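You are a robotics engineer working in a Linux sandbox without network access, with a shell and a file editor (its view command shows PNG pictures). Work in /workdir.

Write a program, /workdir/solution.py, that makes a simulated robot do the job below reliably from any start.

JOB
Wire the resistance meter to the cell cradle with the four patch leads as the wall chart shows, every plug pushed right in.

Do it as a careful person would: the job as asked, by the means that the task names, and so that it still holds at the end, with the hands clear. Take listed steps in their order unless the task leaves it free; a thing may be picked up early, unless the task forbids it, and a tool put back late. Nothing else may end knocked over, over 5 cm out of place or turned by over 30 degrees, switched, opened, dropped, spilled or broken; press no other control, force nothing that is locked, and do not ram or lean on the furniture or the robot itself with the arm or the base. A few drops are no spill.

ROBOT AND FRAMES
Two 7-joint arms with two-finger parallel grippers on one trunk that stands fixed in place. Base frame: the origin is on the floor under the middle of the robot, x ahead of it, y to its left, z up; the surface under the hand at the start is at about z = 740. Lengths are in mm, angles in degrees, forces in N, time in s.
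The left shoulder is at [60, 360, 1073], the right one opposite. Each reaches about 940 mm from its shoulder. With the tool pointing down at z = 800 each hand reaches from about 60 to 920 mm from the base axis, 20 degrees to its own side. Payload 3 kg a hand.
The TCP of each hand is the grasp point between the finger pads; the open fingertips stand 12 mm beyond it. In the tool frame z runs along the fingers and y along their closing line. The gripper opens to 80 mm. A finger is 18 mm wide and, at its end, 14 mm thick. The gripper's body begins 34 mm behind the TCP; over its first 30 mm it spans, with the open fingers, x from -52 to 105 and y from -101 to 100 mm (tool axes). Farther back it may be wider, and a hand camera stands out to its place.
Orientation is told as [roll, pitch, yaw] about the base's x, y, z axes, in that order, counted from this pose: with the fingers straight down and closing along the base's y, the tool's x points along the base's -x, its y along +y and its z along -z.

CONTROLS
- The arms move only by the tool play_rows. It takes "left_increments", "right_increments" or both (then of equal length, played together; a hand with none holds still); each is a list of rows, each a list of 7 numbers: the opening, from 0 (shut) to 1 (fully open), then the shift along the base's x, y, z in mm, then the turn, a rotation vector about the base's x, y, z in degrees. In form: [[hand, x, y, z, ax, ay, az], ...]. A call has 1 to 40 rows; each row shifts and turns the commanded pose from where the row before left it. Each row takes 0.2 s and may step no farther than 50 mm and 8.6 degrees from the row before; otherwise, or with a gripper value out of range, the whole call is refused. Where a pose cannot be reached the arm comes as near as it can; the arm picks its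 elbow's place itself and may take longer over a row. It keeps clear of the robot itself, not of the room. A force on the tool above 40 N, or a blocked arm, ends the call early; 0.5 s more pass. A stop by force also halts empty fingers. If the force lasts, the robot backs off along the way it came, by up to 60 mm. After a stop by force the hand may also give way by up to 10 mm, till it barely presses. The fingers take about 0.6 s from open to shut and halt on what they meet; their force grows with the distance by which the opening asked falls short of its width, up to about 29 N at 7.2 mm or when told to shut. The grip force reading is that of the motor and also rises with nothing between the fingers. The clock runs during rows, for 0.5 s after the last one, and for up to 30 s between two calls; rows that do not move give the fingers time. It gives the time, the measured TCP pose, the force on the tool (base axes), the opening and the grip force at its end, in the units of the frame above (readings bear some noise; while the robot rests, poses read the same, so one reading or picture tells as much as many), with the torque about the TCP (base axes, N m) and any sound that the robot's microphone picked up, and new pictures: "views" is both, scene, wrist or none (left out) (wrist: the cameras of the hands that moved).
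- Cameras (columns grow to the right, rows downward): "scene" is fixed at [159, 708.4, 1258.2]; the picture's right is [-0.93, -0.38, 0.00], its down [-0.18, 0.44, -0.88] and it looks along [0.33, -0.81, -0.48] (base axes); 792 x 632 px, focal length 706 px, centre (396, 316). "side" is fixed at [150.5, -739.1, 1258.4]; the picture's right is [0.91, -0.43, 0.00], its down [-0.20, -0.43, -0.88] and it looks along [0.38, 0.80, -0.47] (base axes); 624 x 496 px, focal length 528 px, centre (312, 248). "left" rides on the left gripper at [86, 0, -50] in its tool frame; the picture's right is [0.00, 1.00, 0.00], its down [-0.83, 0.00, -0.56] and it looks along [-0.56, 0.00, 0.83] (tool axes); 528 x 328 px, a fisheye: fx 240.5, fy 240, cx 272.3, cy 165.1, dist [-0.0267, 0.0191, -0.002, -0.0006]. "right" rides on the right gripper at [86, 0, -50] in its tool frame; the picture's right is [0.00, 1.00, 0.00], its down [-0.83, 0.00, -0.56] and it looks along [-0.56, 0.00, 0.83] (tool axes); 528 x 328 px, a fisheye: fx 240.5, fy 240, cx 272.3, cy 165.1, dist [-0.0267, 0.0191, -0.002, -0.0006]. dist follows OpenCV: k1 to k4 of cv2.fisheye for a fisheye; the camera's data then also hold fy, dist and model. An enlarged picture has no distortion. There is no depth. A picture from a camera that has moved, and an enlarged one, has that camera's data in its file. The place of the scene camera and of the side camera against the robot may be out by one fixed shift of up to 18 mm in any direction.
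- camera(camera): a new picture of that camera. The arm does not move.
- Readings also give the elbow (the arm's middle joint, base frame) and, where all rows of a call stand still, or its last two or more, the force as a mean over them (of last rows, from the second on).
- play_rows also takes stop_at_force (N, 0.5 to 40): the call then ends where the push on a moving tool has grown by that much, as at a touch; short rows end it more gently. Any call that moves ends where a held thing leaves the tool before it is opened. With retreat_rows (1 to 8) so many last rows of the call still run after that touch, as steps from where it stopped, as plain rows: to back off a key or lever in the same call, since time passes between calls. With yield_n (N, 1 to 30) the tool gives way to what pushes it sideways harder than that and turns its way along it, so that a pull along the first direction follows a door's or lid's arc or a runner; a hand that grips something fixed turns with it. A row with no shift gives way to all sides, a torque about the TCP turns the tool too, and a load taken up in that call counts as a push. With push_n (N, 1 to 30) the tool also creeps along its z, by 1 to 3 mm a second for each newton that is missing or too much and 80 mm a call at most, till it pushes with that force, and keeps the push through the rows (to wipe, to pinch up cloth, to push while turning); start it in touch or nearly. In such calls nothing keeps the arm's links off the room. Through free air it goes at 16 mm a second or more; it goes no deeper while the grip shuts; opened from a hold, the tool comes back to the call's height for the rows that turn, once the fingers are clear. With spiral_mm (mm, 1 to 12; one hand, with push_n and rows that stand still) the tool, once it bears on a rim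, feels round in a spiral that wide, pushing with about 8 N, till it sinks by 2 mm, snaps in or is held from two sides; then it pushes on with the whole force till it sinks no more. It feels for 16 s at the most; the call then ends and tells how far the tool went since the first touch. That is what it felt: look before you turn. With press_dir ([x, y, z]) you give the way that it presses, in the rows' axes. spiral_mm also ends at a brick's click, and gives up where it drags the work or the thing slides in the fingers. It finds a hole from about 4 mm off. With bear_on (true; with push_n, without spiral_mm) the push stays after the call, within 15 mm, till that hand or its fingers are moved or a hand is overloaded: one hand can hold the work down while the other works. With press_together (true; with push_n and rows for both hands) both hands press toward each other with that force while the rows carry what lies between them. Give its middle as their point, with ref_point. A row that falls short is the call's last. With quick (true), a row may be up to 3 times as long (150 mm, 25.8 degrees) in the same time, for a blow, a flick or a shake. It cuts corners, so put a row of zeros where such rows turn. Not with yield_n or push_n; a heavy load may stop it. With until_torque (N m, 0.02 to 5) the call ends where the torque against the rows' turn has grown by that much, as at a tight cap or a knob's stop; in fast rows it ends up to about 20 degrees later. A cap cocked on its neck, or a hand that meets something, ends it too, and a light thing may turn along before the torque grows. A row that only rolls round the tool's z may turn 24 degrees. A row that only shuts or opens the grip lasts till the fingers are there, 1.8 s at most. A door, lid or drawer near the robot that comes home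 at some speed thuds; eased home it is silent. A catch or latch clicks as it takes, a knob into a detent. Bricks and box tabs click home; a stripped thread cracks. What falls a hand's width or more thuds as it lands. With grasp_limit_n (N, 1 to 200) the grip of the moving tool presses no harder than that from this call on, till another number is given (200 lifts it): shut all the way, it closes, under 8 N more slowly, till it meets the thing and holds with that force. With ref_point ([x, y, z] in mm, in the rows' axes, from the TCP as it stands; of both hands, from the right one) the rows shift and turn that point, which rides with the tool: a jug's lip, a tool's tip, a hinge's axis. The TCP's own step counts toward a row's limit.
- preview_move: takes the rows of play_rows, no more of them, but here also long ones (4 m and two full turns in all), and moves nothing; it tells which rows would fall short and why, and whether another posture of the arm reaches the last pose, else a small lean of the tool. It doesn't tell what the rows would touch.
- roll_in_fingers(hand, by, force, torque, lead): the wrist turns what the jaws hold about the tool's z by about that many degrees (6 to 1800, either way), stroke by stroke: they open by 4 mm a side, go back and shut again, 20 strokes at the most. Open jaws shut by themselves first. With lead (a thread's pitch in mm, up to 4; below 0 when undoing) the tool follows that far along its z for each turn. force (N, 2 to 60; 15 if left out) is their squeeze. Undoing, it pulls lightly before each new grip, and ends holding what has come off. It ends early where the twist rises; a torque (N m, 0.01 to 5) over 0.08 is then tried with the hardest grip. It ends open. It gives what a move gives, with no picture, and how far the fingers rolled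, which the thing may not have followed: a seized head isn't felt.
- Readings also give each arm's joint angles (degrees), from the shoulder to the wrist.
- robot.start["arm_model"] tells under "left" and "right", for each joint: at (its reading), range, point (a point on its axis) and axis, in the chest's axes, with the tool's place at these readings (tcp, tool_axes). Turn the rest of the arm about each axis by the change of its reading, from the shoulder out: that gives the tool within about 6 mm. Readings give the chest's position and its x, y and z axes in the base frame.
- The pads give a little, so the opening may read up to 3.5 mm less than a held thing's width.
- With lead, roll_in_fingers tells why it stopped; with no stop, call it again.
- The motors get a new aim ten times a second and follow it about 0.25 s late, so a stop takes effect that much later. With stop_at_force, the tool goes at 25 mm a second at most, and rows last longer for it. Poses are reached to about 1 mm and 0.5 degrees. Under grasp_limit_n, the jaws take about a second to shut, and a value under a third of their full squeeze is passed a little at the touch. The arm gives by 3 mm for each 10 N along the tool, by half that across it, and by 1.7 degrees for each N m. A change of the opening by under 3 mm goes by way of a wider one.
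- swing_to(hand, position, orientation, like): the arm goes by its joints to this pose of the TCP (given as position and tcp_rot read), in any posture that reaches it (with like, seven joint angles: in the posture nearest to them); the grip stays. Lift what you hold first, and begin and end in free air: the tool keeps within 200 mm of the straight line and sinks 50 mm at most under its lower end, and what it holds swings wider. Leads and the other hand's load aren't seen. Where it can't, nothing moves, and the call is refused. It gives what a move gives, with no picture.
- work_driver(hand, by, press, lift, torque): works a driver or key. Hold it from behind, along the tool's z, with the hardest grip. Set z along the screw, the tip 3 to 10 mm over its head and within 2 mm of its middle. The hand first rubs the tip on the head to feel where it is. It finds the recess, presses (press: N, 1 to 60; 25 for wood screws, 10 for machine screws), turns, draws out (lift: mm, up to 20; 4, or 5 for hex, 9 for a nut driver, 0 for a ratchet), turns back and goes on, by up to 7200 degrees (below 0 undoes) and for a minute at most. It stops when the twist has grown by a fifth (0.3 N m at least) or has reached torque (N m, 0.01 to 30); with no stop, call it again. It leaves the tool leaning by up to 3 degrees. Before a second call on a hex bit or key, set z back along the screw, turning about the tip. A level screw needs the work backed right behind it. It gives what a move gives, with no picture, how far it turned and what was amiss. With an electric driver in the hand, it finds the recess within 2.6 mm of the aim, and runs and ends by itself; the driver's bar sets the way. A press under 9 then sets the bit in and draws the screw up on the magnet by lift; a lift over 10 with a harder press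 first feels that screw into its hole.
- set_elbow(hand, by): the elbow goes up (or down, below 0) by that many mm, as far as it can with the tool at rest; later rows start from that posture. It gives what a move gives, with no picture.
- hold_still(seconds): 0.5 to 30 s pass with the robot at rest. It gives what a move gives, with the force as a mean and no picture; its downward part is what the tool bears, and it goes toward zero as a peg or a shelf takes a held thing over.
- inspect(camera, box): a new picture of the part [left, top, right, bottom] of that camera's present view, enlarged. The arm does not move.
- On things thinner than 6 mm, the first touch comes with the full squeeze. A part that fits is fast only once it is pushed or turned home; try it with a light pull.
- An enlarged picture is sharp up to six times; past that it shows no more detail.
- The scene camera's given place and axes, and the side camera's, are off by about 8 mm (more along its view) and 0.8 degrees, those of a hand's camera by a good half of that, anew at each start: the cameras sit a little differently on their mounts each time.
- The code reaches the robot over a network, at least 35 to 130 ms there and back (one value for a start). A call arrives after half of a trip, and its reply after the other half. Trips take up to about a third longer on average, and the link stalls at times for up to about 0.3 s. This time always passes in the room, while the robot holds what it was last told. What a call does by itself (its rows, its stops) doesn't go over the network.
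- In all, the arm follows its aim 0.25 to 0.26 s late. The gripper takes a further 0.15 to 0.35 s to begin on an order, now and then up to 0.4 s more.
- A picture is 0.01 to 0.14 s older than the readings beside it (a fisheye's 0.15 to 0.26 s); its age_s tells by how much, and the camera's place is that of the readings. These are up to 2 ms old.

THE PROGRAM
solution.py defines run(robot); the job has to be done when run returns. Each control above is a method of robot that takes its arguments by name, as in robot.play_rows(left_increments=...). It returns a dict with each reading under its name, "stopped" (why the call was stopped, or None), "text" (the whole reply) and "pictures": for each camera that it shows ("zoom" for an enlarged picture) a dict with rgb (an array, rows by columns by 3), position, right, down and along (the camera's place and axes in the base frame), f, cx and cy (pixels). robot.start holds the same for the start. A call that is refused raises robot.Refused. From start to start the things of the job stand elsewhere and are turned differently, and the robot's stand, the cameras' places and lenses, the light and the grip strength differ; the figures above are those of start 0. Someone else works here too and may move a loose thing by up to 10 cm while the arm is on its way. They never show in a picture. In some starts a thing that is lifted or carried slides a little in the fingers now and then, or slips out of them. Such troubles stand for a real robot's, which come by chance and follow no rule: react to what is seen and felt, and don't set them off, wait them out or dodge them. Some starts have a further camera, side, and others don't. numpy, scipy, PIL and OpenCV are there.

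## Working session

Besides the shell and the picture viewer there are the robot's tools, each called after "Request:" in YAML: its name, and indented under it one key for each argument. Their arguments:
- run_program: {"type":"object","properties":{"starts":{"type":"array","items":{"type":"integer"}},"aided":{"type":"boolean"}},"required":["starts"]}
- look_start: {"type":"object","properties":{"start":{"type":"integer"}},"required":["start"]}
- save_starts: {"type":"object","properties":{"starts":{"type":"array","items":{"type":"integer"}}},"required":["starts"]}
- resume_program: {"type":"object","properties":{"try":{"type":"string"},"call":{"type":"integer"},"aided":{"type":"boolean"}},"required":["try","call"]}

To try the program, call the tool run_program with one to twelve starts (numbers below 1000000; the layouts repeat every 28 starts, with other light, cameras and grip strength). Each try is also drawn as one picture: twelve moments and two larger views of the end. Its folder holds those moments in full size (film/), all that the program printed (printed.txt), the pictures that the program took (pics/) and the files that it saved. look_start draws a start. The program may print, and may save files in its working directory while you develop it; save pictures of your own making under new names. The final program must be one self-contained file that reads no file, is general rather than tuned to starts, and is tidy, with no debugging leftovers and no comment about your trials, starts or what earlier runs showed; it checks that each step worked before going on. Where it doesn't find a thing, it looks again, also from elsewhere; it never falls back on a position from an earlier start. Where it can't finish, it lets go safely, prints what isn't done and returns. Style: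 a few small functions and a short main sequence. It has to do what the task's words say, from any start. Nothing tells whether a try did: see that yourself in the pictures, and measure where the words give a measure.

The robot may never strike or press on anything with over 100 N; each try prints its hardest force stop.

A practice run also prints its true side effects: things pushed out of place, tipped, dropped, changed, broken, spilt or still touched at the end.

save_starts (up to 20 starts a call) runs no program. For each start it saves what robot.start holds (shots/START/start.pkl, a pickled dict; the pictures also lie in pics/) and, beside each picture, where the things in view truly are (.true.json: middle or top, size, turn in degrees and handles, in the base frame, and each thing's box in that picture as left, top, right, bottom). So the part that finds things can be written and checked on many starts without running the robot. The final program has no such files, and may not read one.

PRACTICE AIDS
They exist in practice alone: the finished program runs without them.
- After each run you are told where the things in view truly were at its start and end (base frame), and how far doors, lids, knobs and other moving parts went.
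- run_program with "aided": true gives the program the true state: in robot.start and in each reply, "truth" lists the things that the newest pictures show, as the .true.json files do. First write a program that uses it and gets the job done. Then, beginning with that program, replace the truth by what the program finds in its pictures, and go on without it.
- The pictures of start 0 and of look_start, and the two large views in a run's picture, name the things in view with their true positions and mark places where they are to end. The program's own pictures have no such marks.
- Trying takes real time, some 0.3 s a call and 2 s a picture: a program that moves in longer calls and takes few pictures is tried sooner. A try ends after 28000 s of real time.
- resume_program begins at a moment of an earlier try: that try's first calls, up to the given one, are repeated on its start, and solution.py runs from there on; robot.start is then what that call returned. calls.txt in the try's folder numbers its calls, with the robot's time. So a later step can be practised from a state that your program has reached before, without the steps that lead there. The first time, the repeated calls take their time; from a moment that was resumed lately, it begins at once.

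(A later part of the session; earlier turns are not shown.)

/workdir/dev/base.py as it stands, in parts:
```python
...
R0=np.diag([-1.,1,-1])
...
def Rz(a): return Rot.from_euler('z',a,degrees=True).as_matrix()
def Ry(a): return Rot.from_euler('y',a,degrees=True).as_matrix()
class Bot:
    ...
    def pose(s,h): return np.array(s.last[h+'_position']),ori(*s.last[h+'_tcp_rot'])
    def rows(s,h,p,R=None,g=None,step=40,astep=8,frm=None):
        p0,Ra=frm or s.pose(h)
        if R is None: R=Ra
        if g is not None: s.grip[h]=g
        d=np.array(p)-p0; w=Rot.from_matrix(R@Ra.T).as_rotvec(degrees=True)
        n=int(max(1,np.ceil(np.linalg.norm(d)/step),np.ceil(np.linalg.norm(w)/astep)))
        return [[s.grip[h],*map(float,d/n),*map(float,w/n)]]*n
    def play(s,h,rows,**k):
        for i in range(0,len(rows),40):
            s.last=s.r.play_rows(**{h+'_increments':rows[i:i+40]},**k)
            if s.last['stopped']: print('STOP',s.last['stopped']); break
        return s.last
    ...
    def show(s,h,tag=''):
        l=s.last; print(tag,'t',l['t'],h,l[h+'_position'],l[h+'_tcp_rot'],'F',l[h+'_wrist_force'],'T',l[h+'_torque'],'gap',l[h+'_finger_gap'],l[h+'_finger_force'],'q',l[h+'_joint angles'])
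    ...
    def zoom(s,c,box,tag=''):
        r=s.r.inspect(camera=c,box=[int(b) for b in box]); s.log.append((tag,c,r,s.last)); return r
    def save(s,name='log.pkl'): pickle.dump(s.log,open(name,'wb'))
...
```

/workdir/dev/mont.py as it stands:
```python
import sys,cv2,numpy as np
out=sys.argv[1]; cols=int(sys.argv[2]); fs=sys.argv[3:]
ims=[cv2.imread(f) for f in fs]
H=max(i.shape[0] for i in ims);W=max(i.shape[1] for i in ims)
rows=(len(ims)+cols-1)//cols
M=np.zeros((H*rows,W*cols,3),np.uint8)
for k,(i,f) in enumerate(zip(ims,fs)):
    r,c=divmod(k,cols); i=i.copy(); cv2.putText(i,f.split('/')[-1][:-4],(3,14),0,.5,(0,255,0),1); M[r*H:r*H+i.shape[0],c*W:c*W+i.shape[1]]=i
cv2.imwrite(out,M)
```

View /tmp/a.png

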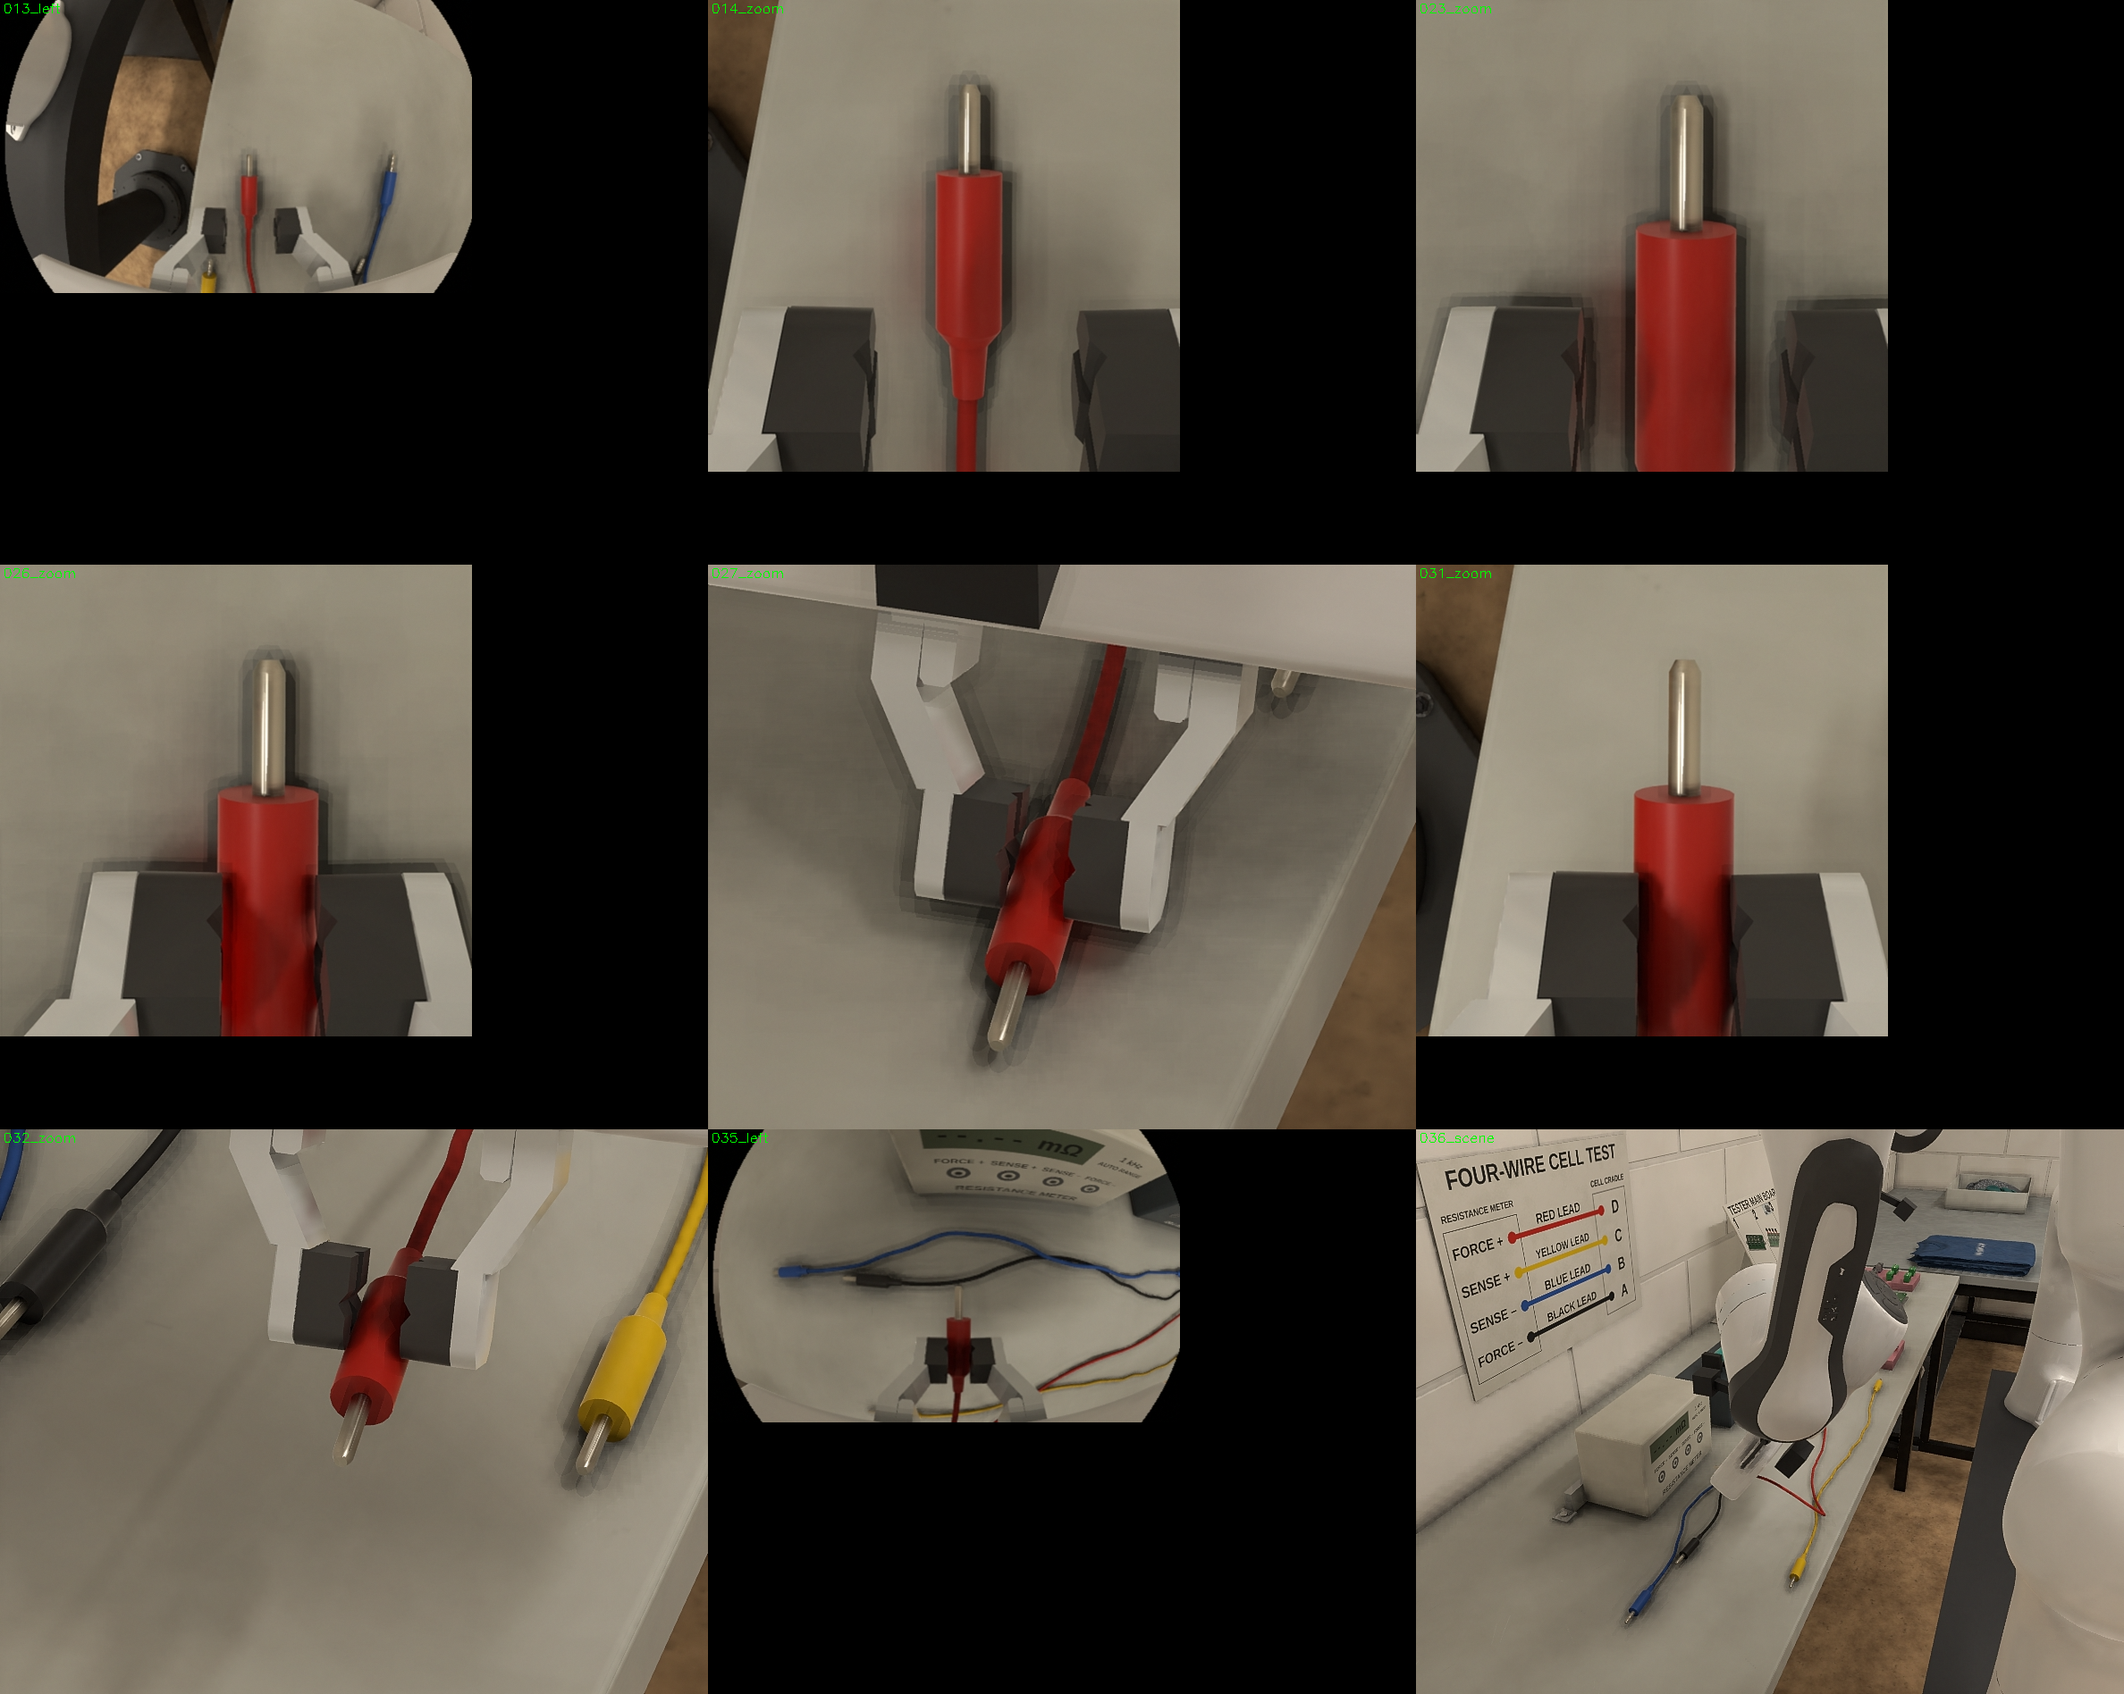

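View /tmp/b.png

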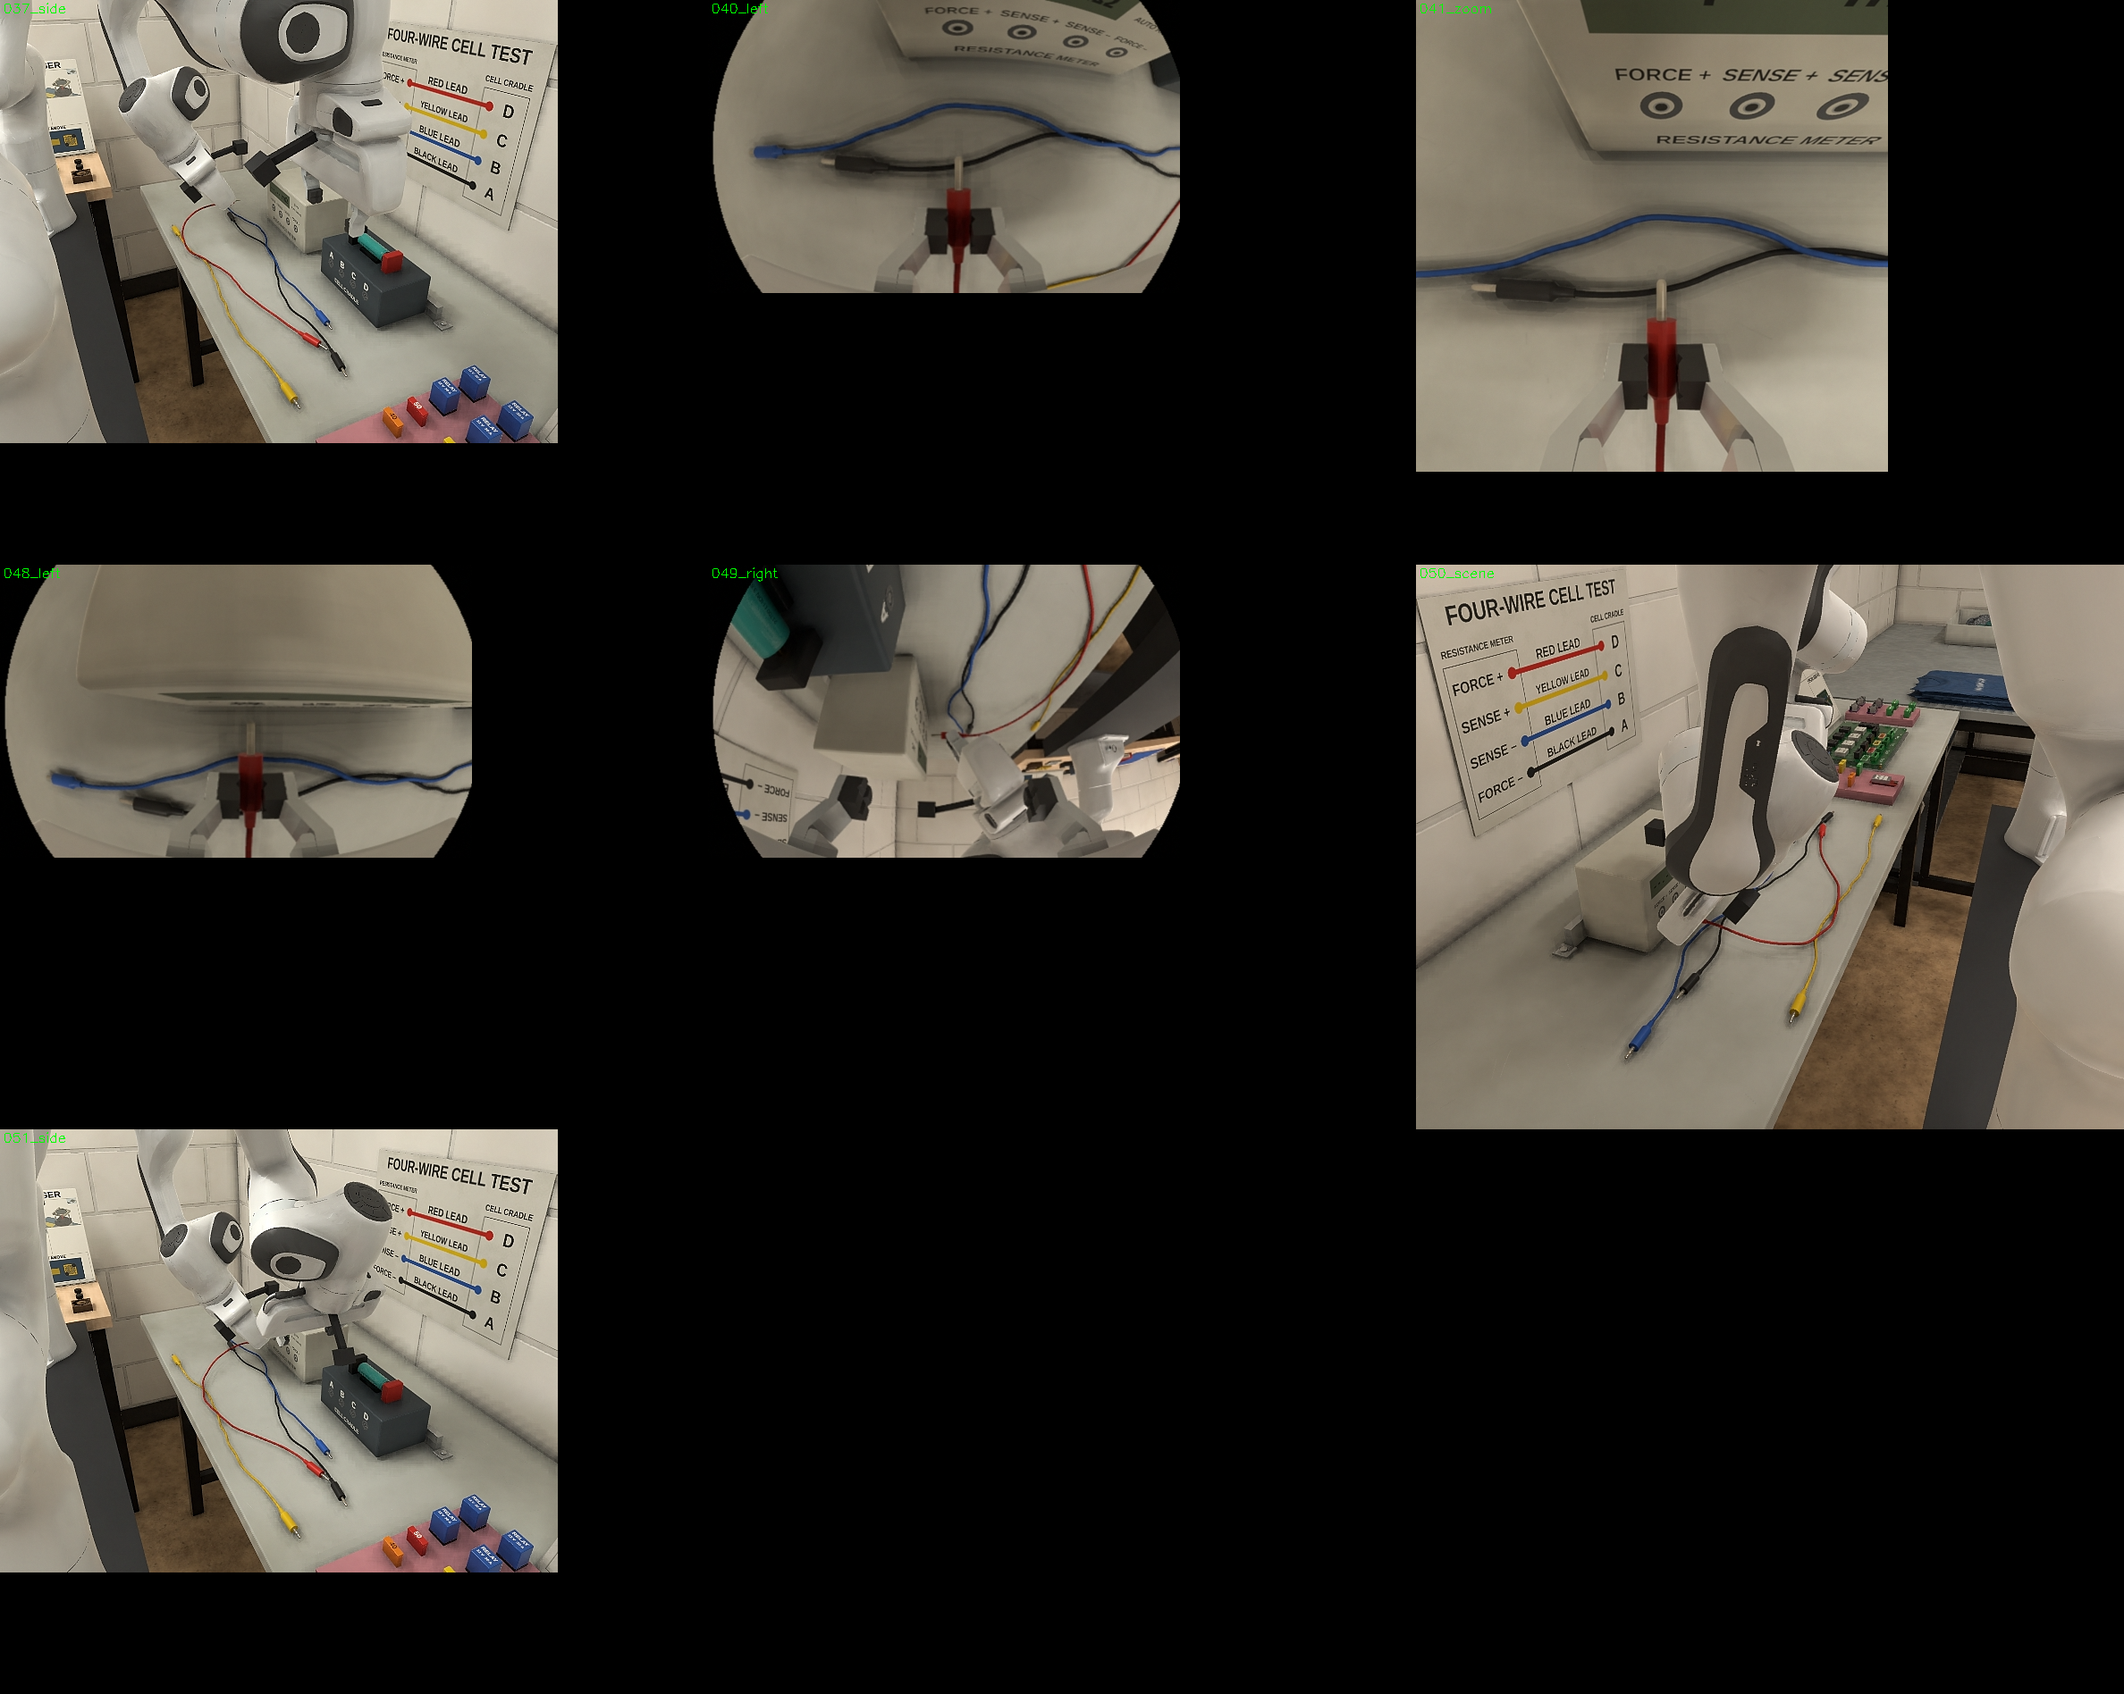

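```bash
cd /workdir/dev; cat > e3.py <<'E'
def run(robot):
    b=Bot(robot); print(robot.start.keys())
    if 'left_position' not in b.last: return
    b.grip['left']=0
    def still(h,n=2,**k): b.play(h,[[b.grip[h],0,0,0,0,0,0]]*n,**k); b.show(h,'  still')
    def step(d,n=1,**k):
        b.play('left',[[b.grip['left'],*d,0,0,0]]*n+[[b.grip['left'],0,0,0,0,0,0]]*3,**k); l=b.last
        print(l['left_position'],l['left_tcp_rot'],l.get('left_mean force'),l['left_torque'],l['left_finger_gap'],[x for x in l['text'].split('\n') if 'sound' in x or 'heard' in x or 'click' in x])
    step([6,1.5,0])
    b.zoom('right',[225,160,285,220])
    for i in range(24):
        step([1,0,0])
        if i in(5,12): b.zoom('right',[225,160,285,220])
        if abs(b.last['left_mean force'][0])>22: break
    print(b.last['text'])
    b.zoom('right',[225,160,285,220])
    b.zoom('left',[212,150,332,270])
    for i in range(20):
        step([-1,0,0])
    b.zoom('right',[225,160,285,220])
    b.save()
E
cat base.py e3.py > ../solution.py; tail -8 ../runs/004_start0/calls.txt
```

```text
38 39.6 s play_rows
39 41.0 s play_rows
40 42.1 s play_rows
41 43.5 s play_rows
42 43.5 s camera
43 43.6 s camera
44 43.7 s camera
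45 43.8 s camera
```

Request:
resume_program:
  try: "004_start0"
  call: 41
  aided: true

```text
start 0: the program ran to its end; ended at 105 s after 51 calls; force stops 0; side effects: kw red lead a is still touched; picture: runs/005_start0/film.png
truly, at the start (base frame, mm): red patch lead middle [390.0, 22.0, 742.0]; red banana plug middle [343.0, 276.0, 746.0], turned 10.0 degrees; red banana plug middle [433.0, -234.0, 746.0], turned 10.0 degrees; yellow patch lead middle [340.0, -73.0, 742.0]; yellow banana plug middle [325.0, 185.0, 746.0], turned 3.0 degrees; yellow banana plug middle [351.0, -332.0, 746.0], turned 3.0 degrees; blue patch lead middle [477.0, 42.0, 744.0]; blue banana plug middle [466.0, 298.0, 746.0], turned 2.0 degrees; blue banana plug middle [470.0, -216.0, 746.0], turned -1.0 degrees; black patch lead middle [456.0, -55.0, 742.0]; black banana plug middle [458.0, 199.0, 746.0], turned -3.0 degrees; black banana plug middle [440.0, -311.0, 746.0], turned -8.0 degrees; resistance meter middle [585.0, 70.0, 797.0], turned -90.0 degrees; cell cradle middle [585.0, -180.0, 795.0], turned -90.0 degrees; blue relay middle [563.0, -443.0, 773.0], turned -90.0 degrees; blue relay middle [513.0, -443.0, 773.0], turned -90.0 degrees
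truly, at the end (base frame, mm): red patch lead middle [385.0, -24.0, 752.0]; red banana plug middle [509.0, 125.0, 785.0], turned -90.0 degrees; red banana plug middle [434.0, -257.0, 746.0], turned 15.0 degrees; yellow patch lead middle [339.0, -73.0, 742.0]; yellow banana plug middle [325.0, 185.0, 746.0], turned 3.0 degrees; yellow banana plug middle [351.0, -332.0, 746.0], turned 3.0 degrees; blue patch lead middle [477.0, 42.0, 744.0]; blue banana plug middle [466.0, 298.0, 746.0], turned 2.0 degrees; blue banana plug middle [470.0, -216.0, 746.0], turned -1.0 degrees; black patch lead middle [456.0, -55.0, 742.0]; black banana plug middle [458.0, 199.0, 746.0], turned -3.0 degrees; black banana plug middle [440.0, -311.0, 746.0], turned -7.0 degrees; resistance meter middle [585.0, 70.0, 797.0], turned -90.0 degrees; cell cradle middle [585.0, -180.0, 795.0], turned -90.0 degrees; blue relay middle [513.0, -443.0, 773.0], turned -90.0 degrees; red blade fuse middle [470.0, -443.0, 765.0], turned -90.0 degrees
0.0, 0.02, 0.0]
left_finger_gap: 10.6
left_finger_force: 29.3
left_joint angles: [14.8, 25.1, 9.5, 132.4, -119.0, 18.6, -42.3]
left_elbow: [255.8, 292.3, 1325.1]
right_position: [498.0, -98.8, 899.4]
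right_tcp_rot: [0.2, -30.0, 90.1]
right_wrist_force: [0.2, 0.2, -0.8]
right_mean force: [0.13, -0.13, -0.17]
right_torque: [-0.06, 0.0, 0.0]
right_finger_gap: 80.1
right_finger_force: 0.1
right_joint angles: [-4.4, 9.5, 32.1, 139.8, 52.0, 27.9, -109.2]
right_elbow: [185.7, -324.5, 1372.9]
left joints allow a turn about the tool's z of: [230.0, -210.0]
chest position: [-0.4, -0.1, 1073.0]
chest axes: [[1.0, 0.0, 0.0003], [0.0, 1.0, 0.0], [-0.0003, 0.0, 1.0]]
[514.8, 124.3, 795.1] [-0.2, 33.8, 179.6] [-11.13, -0.11, 1.85] [0.01, 0.09, 0.01] 10.6 []
[514.8, 124.3, 795.0] [-0.3, 33.9, 179.7] [-7.2, 0.06, 1.35] [0.03, 0.04, -0.01] 10.6 []
[514.8, 124.3, 795.0] [-0.2, 34.0, 179.7] [-4.27, -1.34, 0.62] [-0.04, 0.01, 0.0] 10.6 []
[514.7, 124.4, 795.0] [-0.2, 34.1, 179.6] [-0.87, -3.25, -0.28] [-0.04, 0.02, -0.06] 10.6 []
[514.7, 124.4, 794.9] [-0.2, 34.1, 179.6] [1.39, -3.05, -0.41] [-0.02, -0.01, -0.05] 10.6 []
[514.7, 124.4, 794.9] [-0.2, 34.1, 179.6] [1.07, -3.3, -0.01] [-0.03, 0.02, -0.06] 10.6 []
[514.7, 124.4, 794.9] [-0.2, 34.2, 179.7] [2.94, -2.77, -0.6] [-0.03, -0.02, -0.07] 10.6 []
[514.6, 124.5, 794.9] [-0.2, 34.3, 179.6] [6.57, -4.28, -1.11] [-0.05, -0.01, -0.15] 10.6 []
[514.4, 124.5, 794.9] [-0.2, 34.4, 179.7] [8.02, -3.87, -1.46] [-0.04, -0.02, -0.07] 10.6 []
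[513.6, 124.6, 794.9] [-0.2, 34.4, 179.7] [7.76, -3.52, -1.58] [-0.03, -0.06, -0.11] 10.6 []
[512.2, 124.6, 795.0] [-0.2, 34.4, 179.7] [8.08, -3.25, -1.56] [0.02, -0.05, -0.06] 10.6 []
[511.3, 124.4, 794.9] [-0.2, 34.4, 179.7] [7.76, -2.7, -1.84] [-0.04, 0.0, -0.06] 10.6 []
[508.0, 124.6, 795.1] [-0.2, 34.2, 179.7] [2.87, -1.57, -1.17] [0.01, 0.02, -0.07] 10.6 []
[507.3, 124.9, 795.0] [-0.2, 34.2, 179.6] [2.48, -1.5, -0.89] [-0.04, -0.01, -0.03] 10.6 []
[506.2, 124.5, 795.3] [-0.2, 34.2, 179.7] [2.42, -1.18, -0.98] [-0.04, 0.03, -0.04] 10.6 []
[504.9, 124.7, 795.2] [-0.2, 34.2, 179.7] [2.67, -0.89, -0.62] [-0.02, 0.0, -0.03] 10.6 []
[502.7, 124.6, 795.0] [-0.2, 34.1, 179.7] [0.02, -0.52, 0.56] [-0.06, 0.0, -0.03] 10.6 ['heard: pop']
[502.7, 124.6, 795.0] [-0.2, 34.1, 179.7] [-0.97, -0.37, 0.03] [0.0, -0.03, -0.05] 10.6 []
[501.5, 124.4, 795.2] [-0.2, 34.1, 179.8] [0.08, 0.45, -0.03] [-0.01, 0.02, 0.0] 10.6 []
[500.4, 124.8, 795.2] [-0.2, 34.1, 179.8] [0.38, -0.08, -0.18] [0.01, 0.02, 0.02] 10.6 []
```

```bash
cd /workdir/runs/005_start0; grep -E "^\[" printed.txt | head -26; cd pics; ls *.png; python3 /workdir/dev/mont.py /tmp/a.png 3 $(ls *zoom.png | tail -6)
```

```text
[495.6, 124.6, 795.3] [-0.2, 34.1, 179.8] [0.14, 0.03, -0.22] [0.0, 0.0, -0.03] 10.6 []
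[496.9, 123.8, 795.4] [-0.2, 34.1, 179.8] [-0.01, 0.27, -0.15] [0.02, 0.02, 0.03] 10.6 []
[497.8, 124.2, 795.2] [-0.2, 34.1, 179.8] [-0.14, -0.19, 0.2] [-0.03, -0.01, 0.0] 10.6 []
[499.2, 124.5, 794.4] [-0.2, 34.1, 179.8] [0.07, 0.15, -0.03] [0.0, -0.02, -0.01] 10.6 []
[500.0, 124.9, 794.3] [-0.2, 34.1, 179.8] [-0.18, -0.45, -0.04] [0.01, 0.0, 0.01] 10.6 []
[500.3, 125.0, 794.4] [-0.2, 34.1, 179.7] [-1.44, -1.42, -0.07] [-0.05, 0.02, -0.01] 10.6 []
[502.0, 124.5, 795.0] [-0.1, 34.1, 179.6] [-1.52, -2.78, 0.52] [-0.03, 0.05, -0.09] 10.6 []
[503.2, 124.2, 795.2] [-0.2, 34.1, 179.7] [-2.04, -1.6, 0.11] [-0.09, 0.05, -0.06] 10.6 []
[503.4, 124.2, 795.2] [-0.2, 34.1, 179.7] [-2.41, -1.48, -0.17] [-0.03, 0.04, -0.08] 10.6 []
[504.1, 124.3, 795.3] [-0.1, 34.0, 179.7] [-3.28, -2.26, -0.34] [0.0, 0.07, -0.07] 10.6 []
[505.4, 124.3, 795.2] [-0.1, 34.0, 179.7] [-2.56, -2.2, -0.76] [-0.03, 0.05, -0.1] 10.6 []
[505.8, 124.3, 795.2] [-0.1, 34.0, 179.7] [-2.43, -1.85, -0.69] [-0.06, 0.05, -0.08] 10.6 []
[508.0, 124.4, 795.3] [-0.2, 34.1, 179.8] [-1.46, -0.77, -0.93] [-0.01, 0.0, 0.0] 10.6 []
[508.1, 124.4, 795.3] [-0.2, 34.0, 179.7] [-2.86, -0.42, -0.29] [0.01, 0.0, 0.0] 10.6 []
[508.7, 124.2, 795.3] [-0.2, 34.0, 179.8] [-4.2, 0.42, 0.52] [0.0, 0.04, 0.0] 10.6 []
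[509.4, 124.3, 795.4] [-0.2, 33.9, 179.7] [-6.26, 0.58, 0.7] [0.0, 0.08, 0.0] 10.6 []
[509.4, 124.3, 795.4] [-0.2, 33.9, 179.7] [-6.11, 0.52, 0.91] [0.02, 0.05, 0.0] 10.6 []
[510.1, 124.4, 795.3] [-0.2, 33.9, 179.6] [-8.15, 0.12, 0.83] [0.04, 0.01, -0.03] 10.6 []
[510.3, 124.4, 795.3] [-0.2, 33.9, 179.6] [-9.07, 0.18, 1.01] [0.0, 0.07, 0.04] 10.6 []
[510.9, 124.3, 795.1] [-0.2, 33.8, 179.6] [-10.19, -0.85, 1.43] [-0.02, 0.06, -0.01] 10.6 []
[511.1, 124.3, 795.1] [-0.2, 33.8, 179.5] [-10.44, -0.06, 1.77] [-0.01, 0.06, 0.0] 10.6 []
[513.2, 124.5, 795.3] [-0.2, 33.9, 179.5] [-7.57, -1.65, 1.14] [-0.03, 0.03, -0.04] 10.6 []
[514.4, 124.3, 795.1] [-0.2, 33.9, 179.6] [-8.01, -1.15, 1.37] [-0.02, 0.02, -0.04] 10.6 ['heard: snap']
[514.7, 124.3, 795.1] [-0.2, 33.9, 179.6] [-8.44, 0.0, 1.77] [-0.02, 0.05, 0.02] 10.6 []
[514.8, 124.3, 795.1] [-0.2, 33.8, 179.6] [-11.02, -0.59, 2.18] [0.0, 0.02, 0.0] 10.6 []
[514.8, 124.3, 795.1] [-0.2, 33.8, 179.6] [-11.13, -0.11, 1.85] [0.01, 0.09, 0.01] 10.6 []
052_zoom.png
060_zoom.png
070_zoom.png
085_zoom.png
086_zoom.png
112_zoom.png
```

View /tmp/a.png

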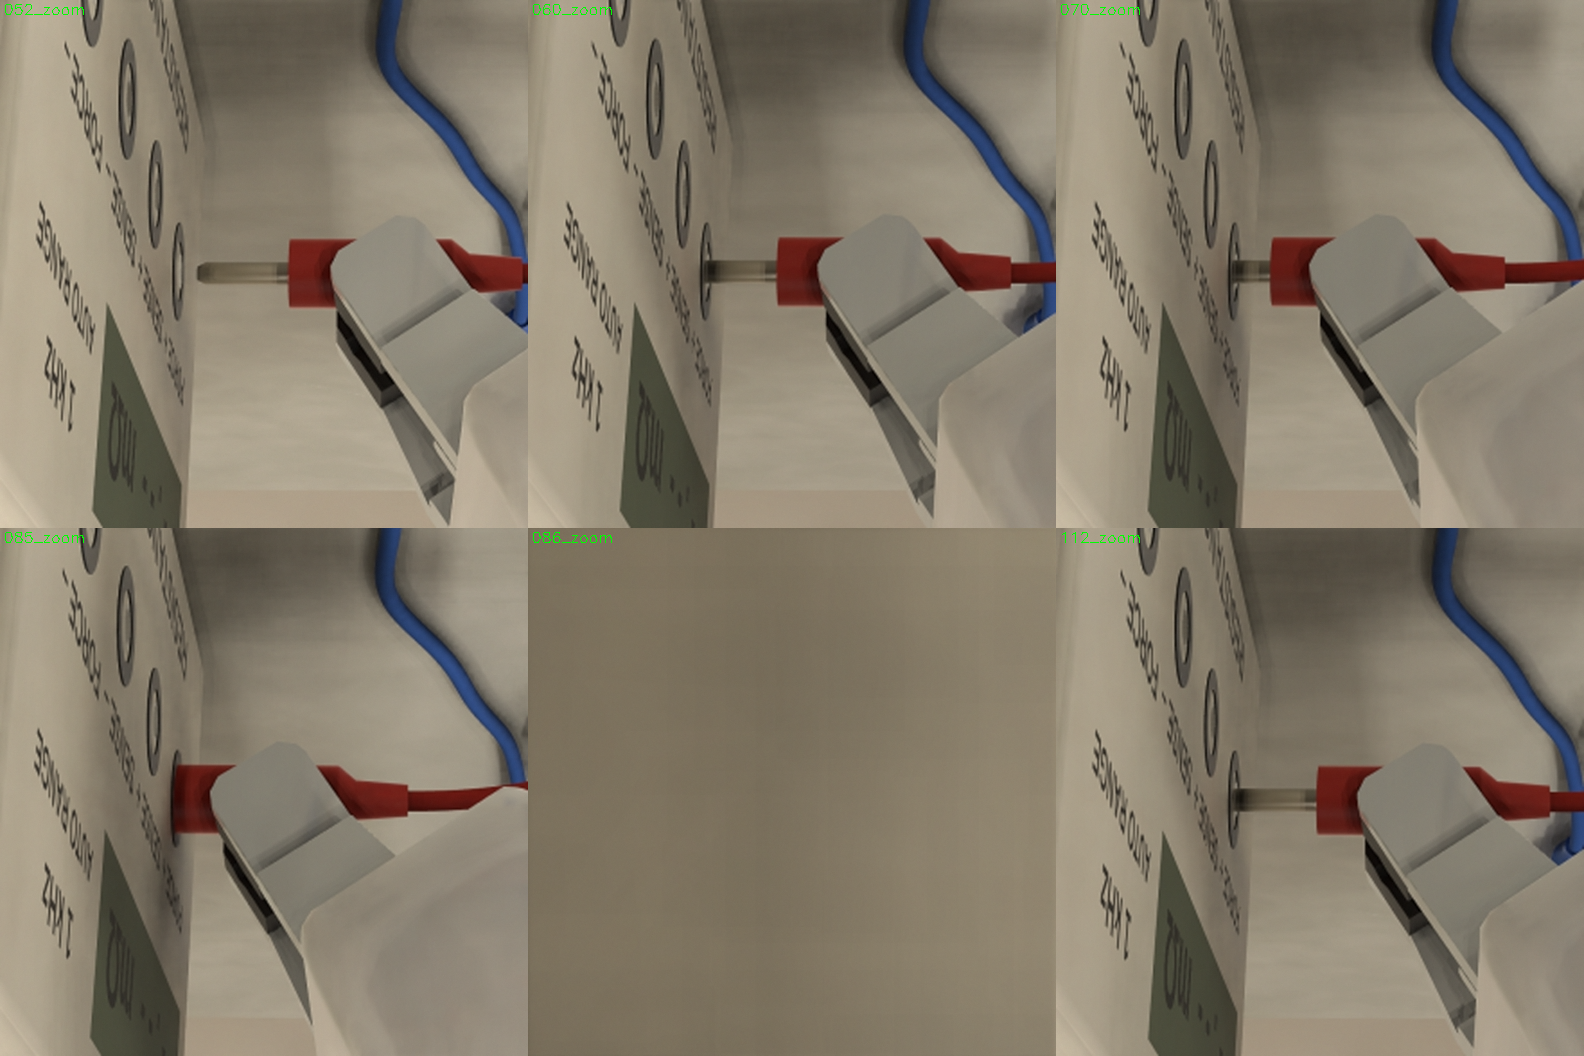

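```bash
cd /workdir/dev; cat > e4.py <<'E'
def run(robot):
    b=Bot(robot)
    b.grip['left']=0
    Z=[[0,0,0,0,0,0,0]]
    R=Rz(-180)@Ry(34)@R0
    def rep(tag):
        l=b.last
        print(tag,l['left_position'],l['left_tcp_rot'],l.get('left_mean force'),l['left_wrist_force'],l['left_torque'],l['stopped'],[x for x in l['text'].split('\n') if 'heard' in x])
    for dy,dz in[(0,0),(1,0),(1.5,0),(2,0),(2.5,0),(3,0),(-2,0),(0,1.5),(0,2),(0,2.5),(0,-1.5),(0,-2),(0,-2.5)]:
        tgt=np.array([496,124.2+dy,795.2+dz])
        for k in range(3):
            b.play('left',b.rows('left',tgt,R,step=10)+Z*3)
            e=np.linalg.norm(b.pose('left')[0]-tgt)
            if e<.3: break
        rep(f'start {dy} {dz} k{k}')
        b.play('left',[[0,1,0,0,0,0,0]]*11+Z*3,stop_at_force=8); rep('   ->')
        p=b.pose('left')[0]
        b.play('left',[[0,(494-p[0])/3,0,0,0,0,0]]*3+Z*2)
    b.save()
E
cat base.py e4.py > ../solution.py
```

```text
(no output)
```

Request:
resume_program:
  try: "004_start0"
  call: 41
  aided: true

```text
start 0: the program ran to its end; ended at 151 s after 61 calls; force stops 0; side effects: kw red lead a is still touched; picture: runs/006_start0/film.png
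truly, at the start (base frame, mm): red patch lead middle [390.0, 22.0, 742.0]; red banana plug middle [343.0, 276.0, 746.0], turned 10.0 degrees; red banana plug middle [433.0, -234.0, 746.0], turned 10.0 degrees; yellow patch lead middle [340.0, -73.0, 742.0]; yellow banana plug middle [325.0, 185.0, 746.0], turned 3.0 degrees; yellow banana plug middle [351.0, -332.0, 746.0], turned 3.0 degrees; blue patch lead middle [477.0, 42.0, 744.0]; blue banana plug middle [466.0, 298.0, 746.0], turned 2.0 degrees; blue banana plug middle [470.0, -216.0, 746.0], turned -1.0 degrees; black patch lead middle [456.0, -55.0, 742.0]; black banana plug middle [458.0, 199.0, 746.0], turned -3.0 degrees; black banana plug middle [440.0, -311.0, 746.0], turned -8.0 degrees; resistance meter middle [585.0, 70.0, 797.0], turned -90.0 degrees; cell cradle middle [585.0, -180.0, 795.0], turned -90.0 degrees; blue relay middle [563.0, -443.0, 773.0], turned -90.0 degrees; blue relay middle [513.0, -443.0, 773.0], turned -90.0 degrees
truly, at the end (base frame, mm): red patch lead middle [382.0, -24.0, 752.0]; red banana plug middle [504.0, 124.0, 781.0], turned -105.0 degrees; red banana plug middle [434.0, -257.0, 746.0], turned 16.0 degrees; yellow patch lead middle [339.0, -73.0, 742.0]; yellow banana plug middle [325.0, 185.0, 746.0], turned 3.0 degrees; yellow banana plug middle [351.0, -332.0, 746.0], turned 3.0 degrees; blue patch lead middle [477.0, 42.0, 744.0]; blue banana plug middle [466.0, 298.0, 746.0], turned 2.0 degrees; blue banana plug middle [470.0, -216.0, 746.0], turned -1.0 degrees; black patch lead middle [456.0, -55.0, 742.0]; black banana plug middle [458.0, 199.0, 746.0], turned -3.0 degrees; black banana plug middle [440.0, -311.0, 746.0], turned -7.0 degrees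; resistance meter middle [585.0, 70.0, 797.0], turned -90.0 degrees; cell cradle middle [585.0, -180.0, 795.0], turned -90.0 degrees; blue relay middle [513.0, -443.0, 773.0], turned -90.0 degrees; red blade fuse middle [470.0, -443.0, 765.0], turned -90.0 degrees
] stopped in row 8 (left hand): the force on the tool changed by as much as was asked; the commanded pose now lies on the row's line, as far along as the tool got []
start 0 1.5 k2 [495.9, 124.1, 796.1] [-0.1, 33.8, 179.8] [0.18, -0.03, -0.03] [-0.1, 0.3, 0.0] [0.01, 0.0, -0.01] None []
   -> [507.4, 124.5, 795.4] [-0.1, 33.8, 179.9] [-2.83, 1.61, -1.02] [-2.3, 1.3, -1.1] [0.04, 0.1, 0.0] None []
start 0 2 k2 [496.1, 123.8, 797.3] [-0.3, 34.3, 179.6] [-0.03, -0.08, -0.07] [-0.5, -0.4, 0.0] [0.01, -0.03, 0.02] None []
   -> [504.3, 124.3, 795.9] [-0.4, 33.9, 179.8] [-3.45, 2.23, -3.32] [-4.4, 1.0, -3.0] [-0.03, 0.16, 0.11] None []
start 0 2.5 k2 [496.5, 124.8, 798.2] [-0.1, 33.8, 179.8] [-0.14, -0.15, -0.21] [-0.5, -0.6, -0.7] [-0.01, 0.0, 0.01] None []
   -> [504.6, 124.6, 797.0] [0.1, 33.6, 179.8] [-4.93, -0.01, -3.57] [-4.6, 0.2, -3.9] [0.04, 0.17, -0.02] None []
start 0 -1.5 k2 [496.7, 124.0, 792.8] [0.1, 34.1, 179.9] [0.12, 0.0, -0.19] [-0.5, -0.2, 0.1] [0.0, -0.02, 0.03] None []
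STOP stopped in row 8 (left hand): the force on the tool changed by as much as was asked; the commanded pose now lies on the row's line, as far along as the tool got
   -> [499.0, 124.2, 793.5] [0.1, 34.1, 179.9] None [-1.7, -0.1, 0.0] [0.01, 0.01, 0.0] stopped in row 8 (left hand): the force on the tool changed by as much as was asked; the commanded pose now lies on the row's line, as far along as the tool got []
start 0 -2 k0 [496.1, 124.1, 793.4] [0.1, 34.1, -179.6] [0.1, -0.08, -0.08] [0.0, 0.4, 0.2] [-0.01, -0.02, 0.01] None []
STOP stopped in row 8 (left hand): the force on the tool changed by as much as was asked; the commanded pose now lies on the row's line, as far along as the tool got
   -> [498.9, 123.0, 792.8] [0.1, 33.8, -179.7] None [-0.9, 0.1, 0.7] [0.0, 0.0, 0.01] stopped in row 8 (left hand): the force on the tool changed by as much as was asked; the commanded pose now lies on the row's line, as far along as the tool got []
start 0 -2.5 k2 [495.3, 123.5, 793.0] [0.0, 34.1, -179.7] [-0.06, -0.07, -0.37] [0.1, 0.1, 0.0] [-0.01, -0.02, 0.0] None []
STOP stopped in row 9 (left hand): the force on the tool changed by as much as was asked; the commanded pose now lies on the row's line, as far along as the tool got
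   -> [499.2, 123.2, 792.0] [-0.1, 33.7, -179.7] None [-1.1, 0.9, -0.1] [-0.03, 0.02, 0.0] stopped in row 9 (left hand): the force on the tool changed by as much as was asked; the commanded pose now lies on the row's line, as far along as the tool got []
```

```bash
cd /workdir/runs/006_start0; grep -v STOP printed.txt | cut -c1-150
```

```text
start 0 0 k2 [496.6, 124.3, 795.3] [0.4, 34.3, -179.9] [0.16, 0.07, -0.14] [0.7, 0.2, -0.5] [-0.02, -0.03, 0.04] None []
   -> [507.7, 124.3, 795.1] [0.5, 34.2, 180.0] [-2.25, -1.9, -1.03] [-2.2, -2.1, -1.5] [-0.02, 0.03, -0.08] None []
start 1 0 k2 [496.3, 125.4, 795.8] [-0.1, 34.1, -179.7] [0.03, -0.09, -0.14] [0.0, -0.3, 0.2] [0.01, 0.01, -0.01] None []
   -> [505.3, 124.2, 795.4] [-0.1, 34.0, -179.8] [-3.23, -1.61, -0.4] [-2.7, -1.5, -0.4] [0.01, 0.05, -0.06] None []
start 1.5 0 k2 [496.6, 125.0, 794.8] [-0.1, 34.1, 179.7] [0.25, -0.18, 0.01] [0.3, -0.1, -0.4] [0.02, 0.0, 0.03] None []
   -> [506.2, 124.3, 795.4] [0.0, 33.8, -180.0] [-2.09, -1.71, -1.23] [-2.9, -2.0, -1.2] [-0.01, 0.05, -0.06] None []
start 2 0 k2 [496.1, 125.7, 794.0] [-0.1, 34.0, -180.0] [0.01, -0.2, 0.07] [0.0, -0.2, 0.1] [0.0, 0.03, 0.0] None []
   -> [506.3, 124.7, 795.4] [0.1, 34.0, 179.6] [-2.43, -2.49, 1.49] [-2.2, -3.0, 0.5] [0.01, -0.02, -0.07] None []
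start 2.5 0 k2 [496.5, 126.1, 794.3] [-0.1, 33.9, 179.8] [0.1, -0.02, -0.04] [-0.1, 0.2, 0.4] [0.02, -0.03, 0.0] None []
   -> [506.2, 125.0, 795.4] [0.0, 33.8, 179.7] [-2.33, -3.01, -1.08] [-2.6, -2.3, -1.2] [0.0, 0.05, -0.14] None []
start 3 0 k1 [496.0, 127.4, 795.0] [-0.3, 34.3, -179.8] [0.13, -0.18, -0.27] [-1.0, -0.5, -1.5] [-0.01, 0.02, 0.02] None []
   -> [505.5, 125.0, 795.2] [-0.1, 34.3, 179.8] [-2.7, -4.57, 1.01] [-2.7, -3.8, 1.3] [-0.03, -0.01, -0.2] None []
start -2 0 k1 [496.2, 122.1, 795.1] [-0.1, 33.9, 179.8] [0.11, 0.06, 0.05] [1.0, 0.1, 0.7] [-0.03, -0.02, -0.02] None []
   -> [499.1, 121.7, 794.7] [0.5, 34.0, -179.9] None [-1.8, 0.6, 0.3] [-0.04, -0.01, -0.01] stopped in row 8 (left hand): the force on the tool change
start 0 1.5 k2 [495.9, 124.1, 796.1] [-0.1, 33.8, 179.8] [0.18, -0.03, -0.03] [-0.1, 0.3, 0.0] [0.01, 0.0, -0.01] None []
   -> [507.4, 124.5, 795.4] [-0.1, 33.8, 179.9] [-2.83, 1.61, -1.02] [-2.3, 1.3, -1.1] [0.04, 0.1, 0.0] None []
start 0 2 k2 [496.1, 123.8, 797.3] [-0.3, 34.3, 179.6] [-0.03, -0.08, -0.07] [-0.5, -0.4, 0.0] [0.01, -0.03, 0.02] None []
   -> [504.3, 124.3, 795.9] [-0.4, 33.9, 179.8] [-3.45, 2.23, -3.32] [-4.4, 1.0, -3.0] [-0.03, 0.16, 0.11] None []
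start 0 2.5 k2 [496.5, 124.8, 798.2] [-0.1, 33.8, 179.8] [-0.14, -0.15, -0.21] [-0.5, -0.6, -0.7] [-0.01, 0.0, 0.01] None []
   -> [504.6, 124.6, 797.0] [0.1, 33.6, 179.8] [-4.93, -0.01, -3.57] [-4.6, 0.2, -3.9] [0.04, 0.17, -0.02] None []
start 0 -1.5 k2 [496.7, 124.0, 792.8] [0.1, 34.1, 179.9] [0.12, 0.0, -0.19] [-0.5, -0.2, 0.1] [0.0, -0.02, 0.03] None []
   -> [499.0, 124.2, 793.5] [0.1, 34.1, 179.9] None [-1.7, -0.1, 0.0] [0.01, 0.01, 0.0] stopped in row 8 (left hand): the force on the tool changed by
start 0 -2 k0 [496.1, 124.1, 793.4] [0.1, 34.1, -179.6] [0.1, -0.08, -0.08] [0.0, 0.4, 0.2] [-0.01, -0.02, 0.01] None []
   -> [498.9, 123.0, 792.8] [0.1, 33.8, -179.7] None [-0.9, 0.1, 0.7] [0.0, 0.0, 0.01] stopped in row 8 (left hand): the force on the tool changed by 
start 0 -2.5 k2 [495.3, 123.5, 793.0] [0.0, 34.1, -179.7] [-0.06, -0.07, -0.37] [0.1, 0.1, 0.0] [-0.01, -0.02, 0.0] None []
   -> [499.2, 123.2, 792.0] [-0.1, 33.7, -179.7] None [-1.1, 0.9, -0.1] [-0.03, 0.02, 0.0] stopped in row 9 (left hand): the force on the tool changed
```

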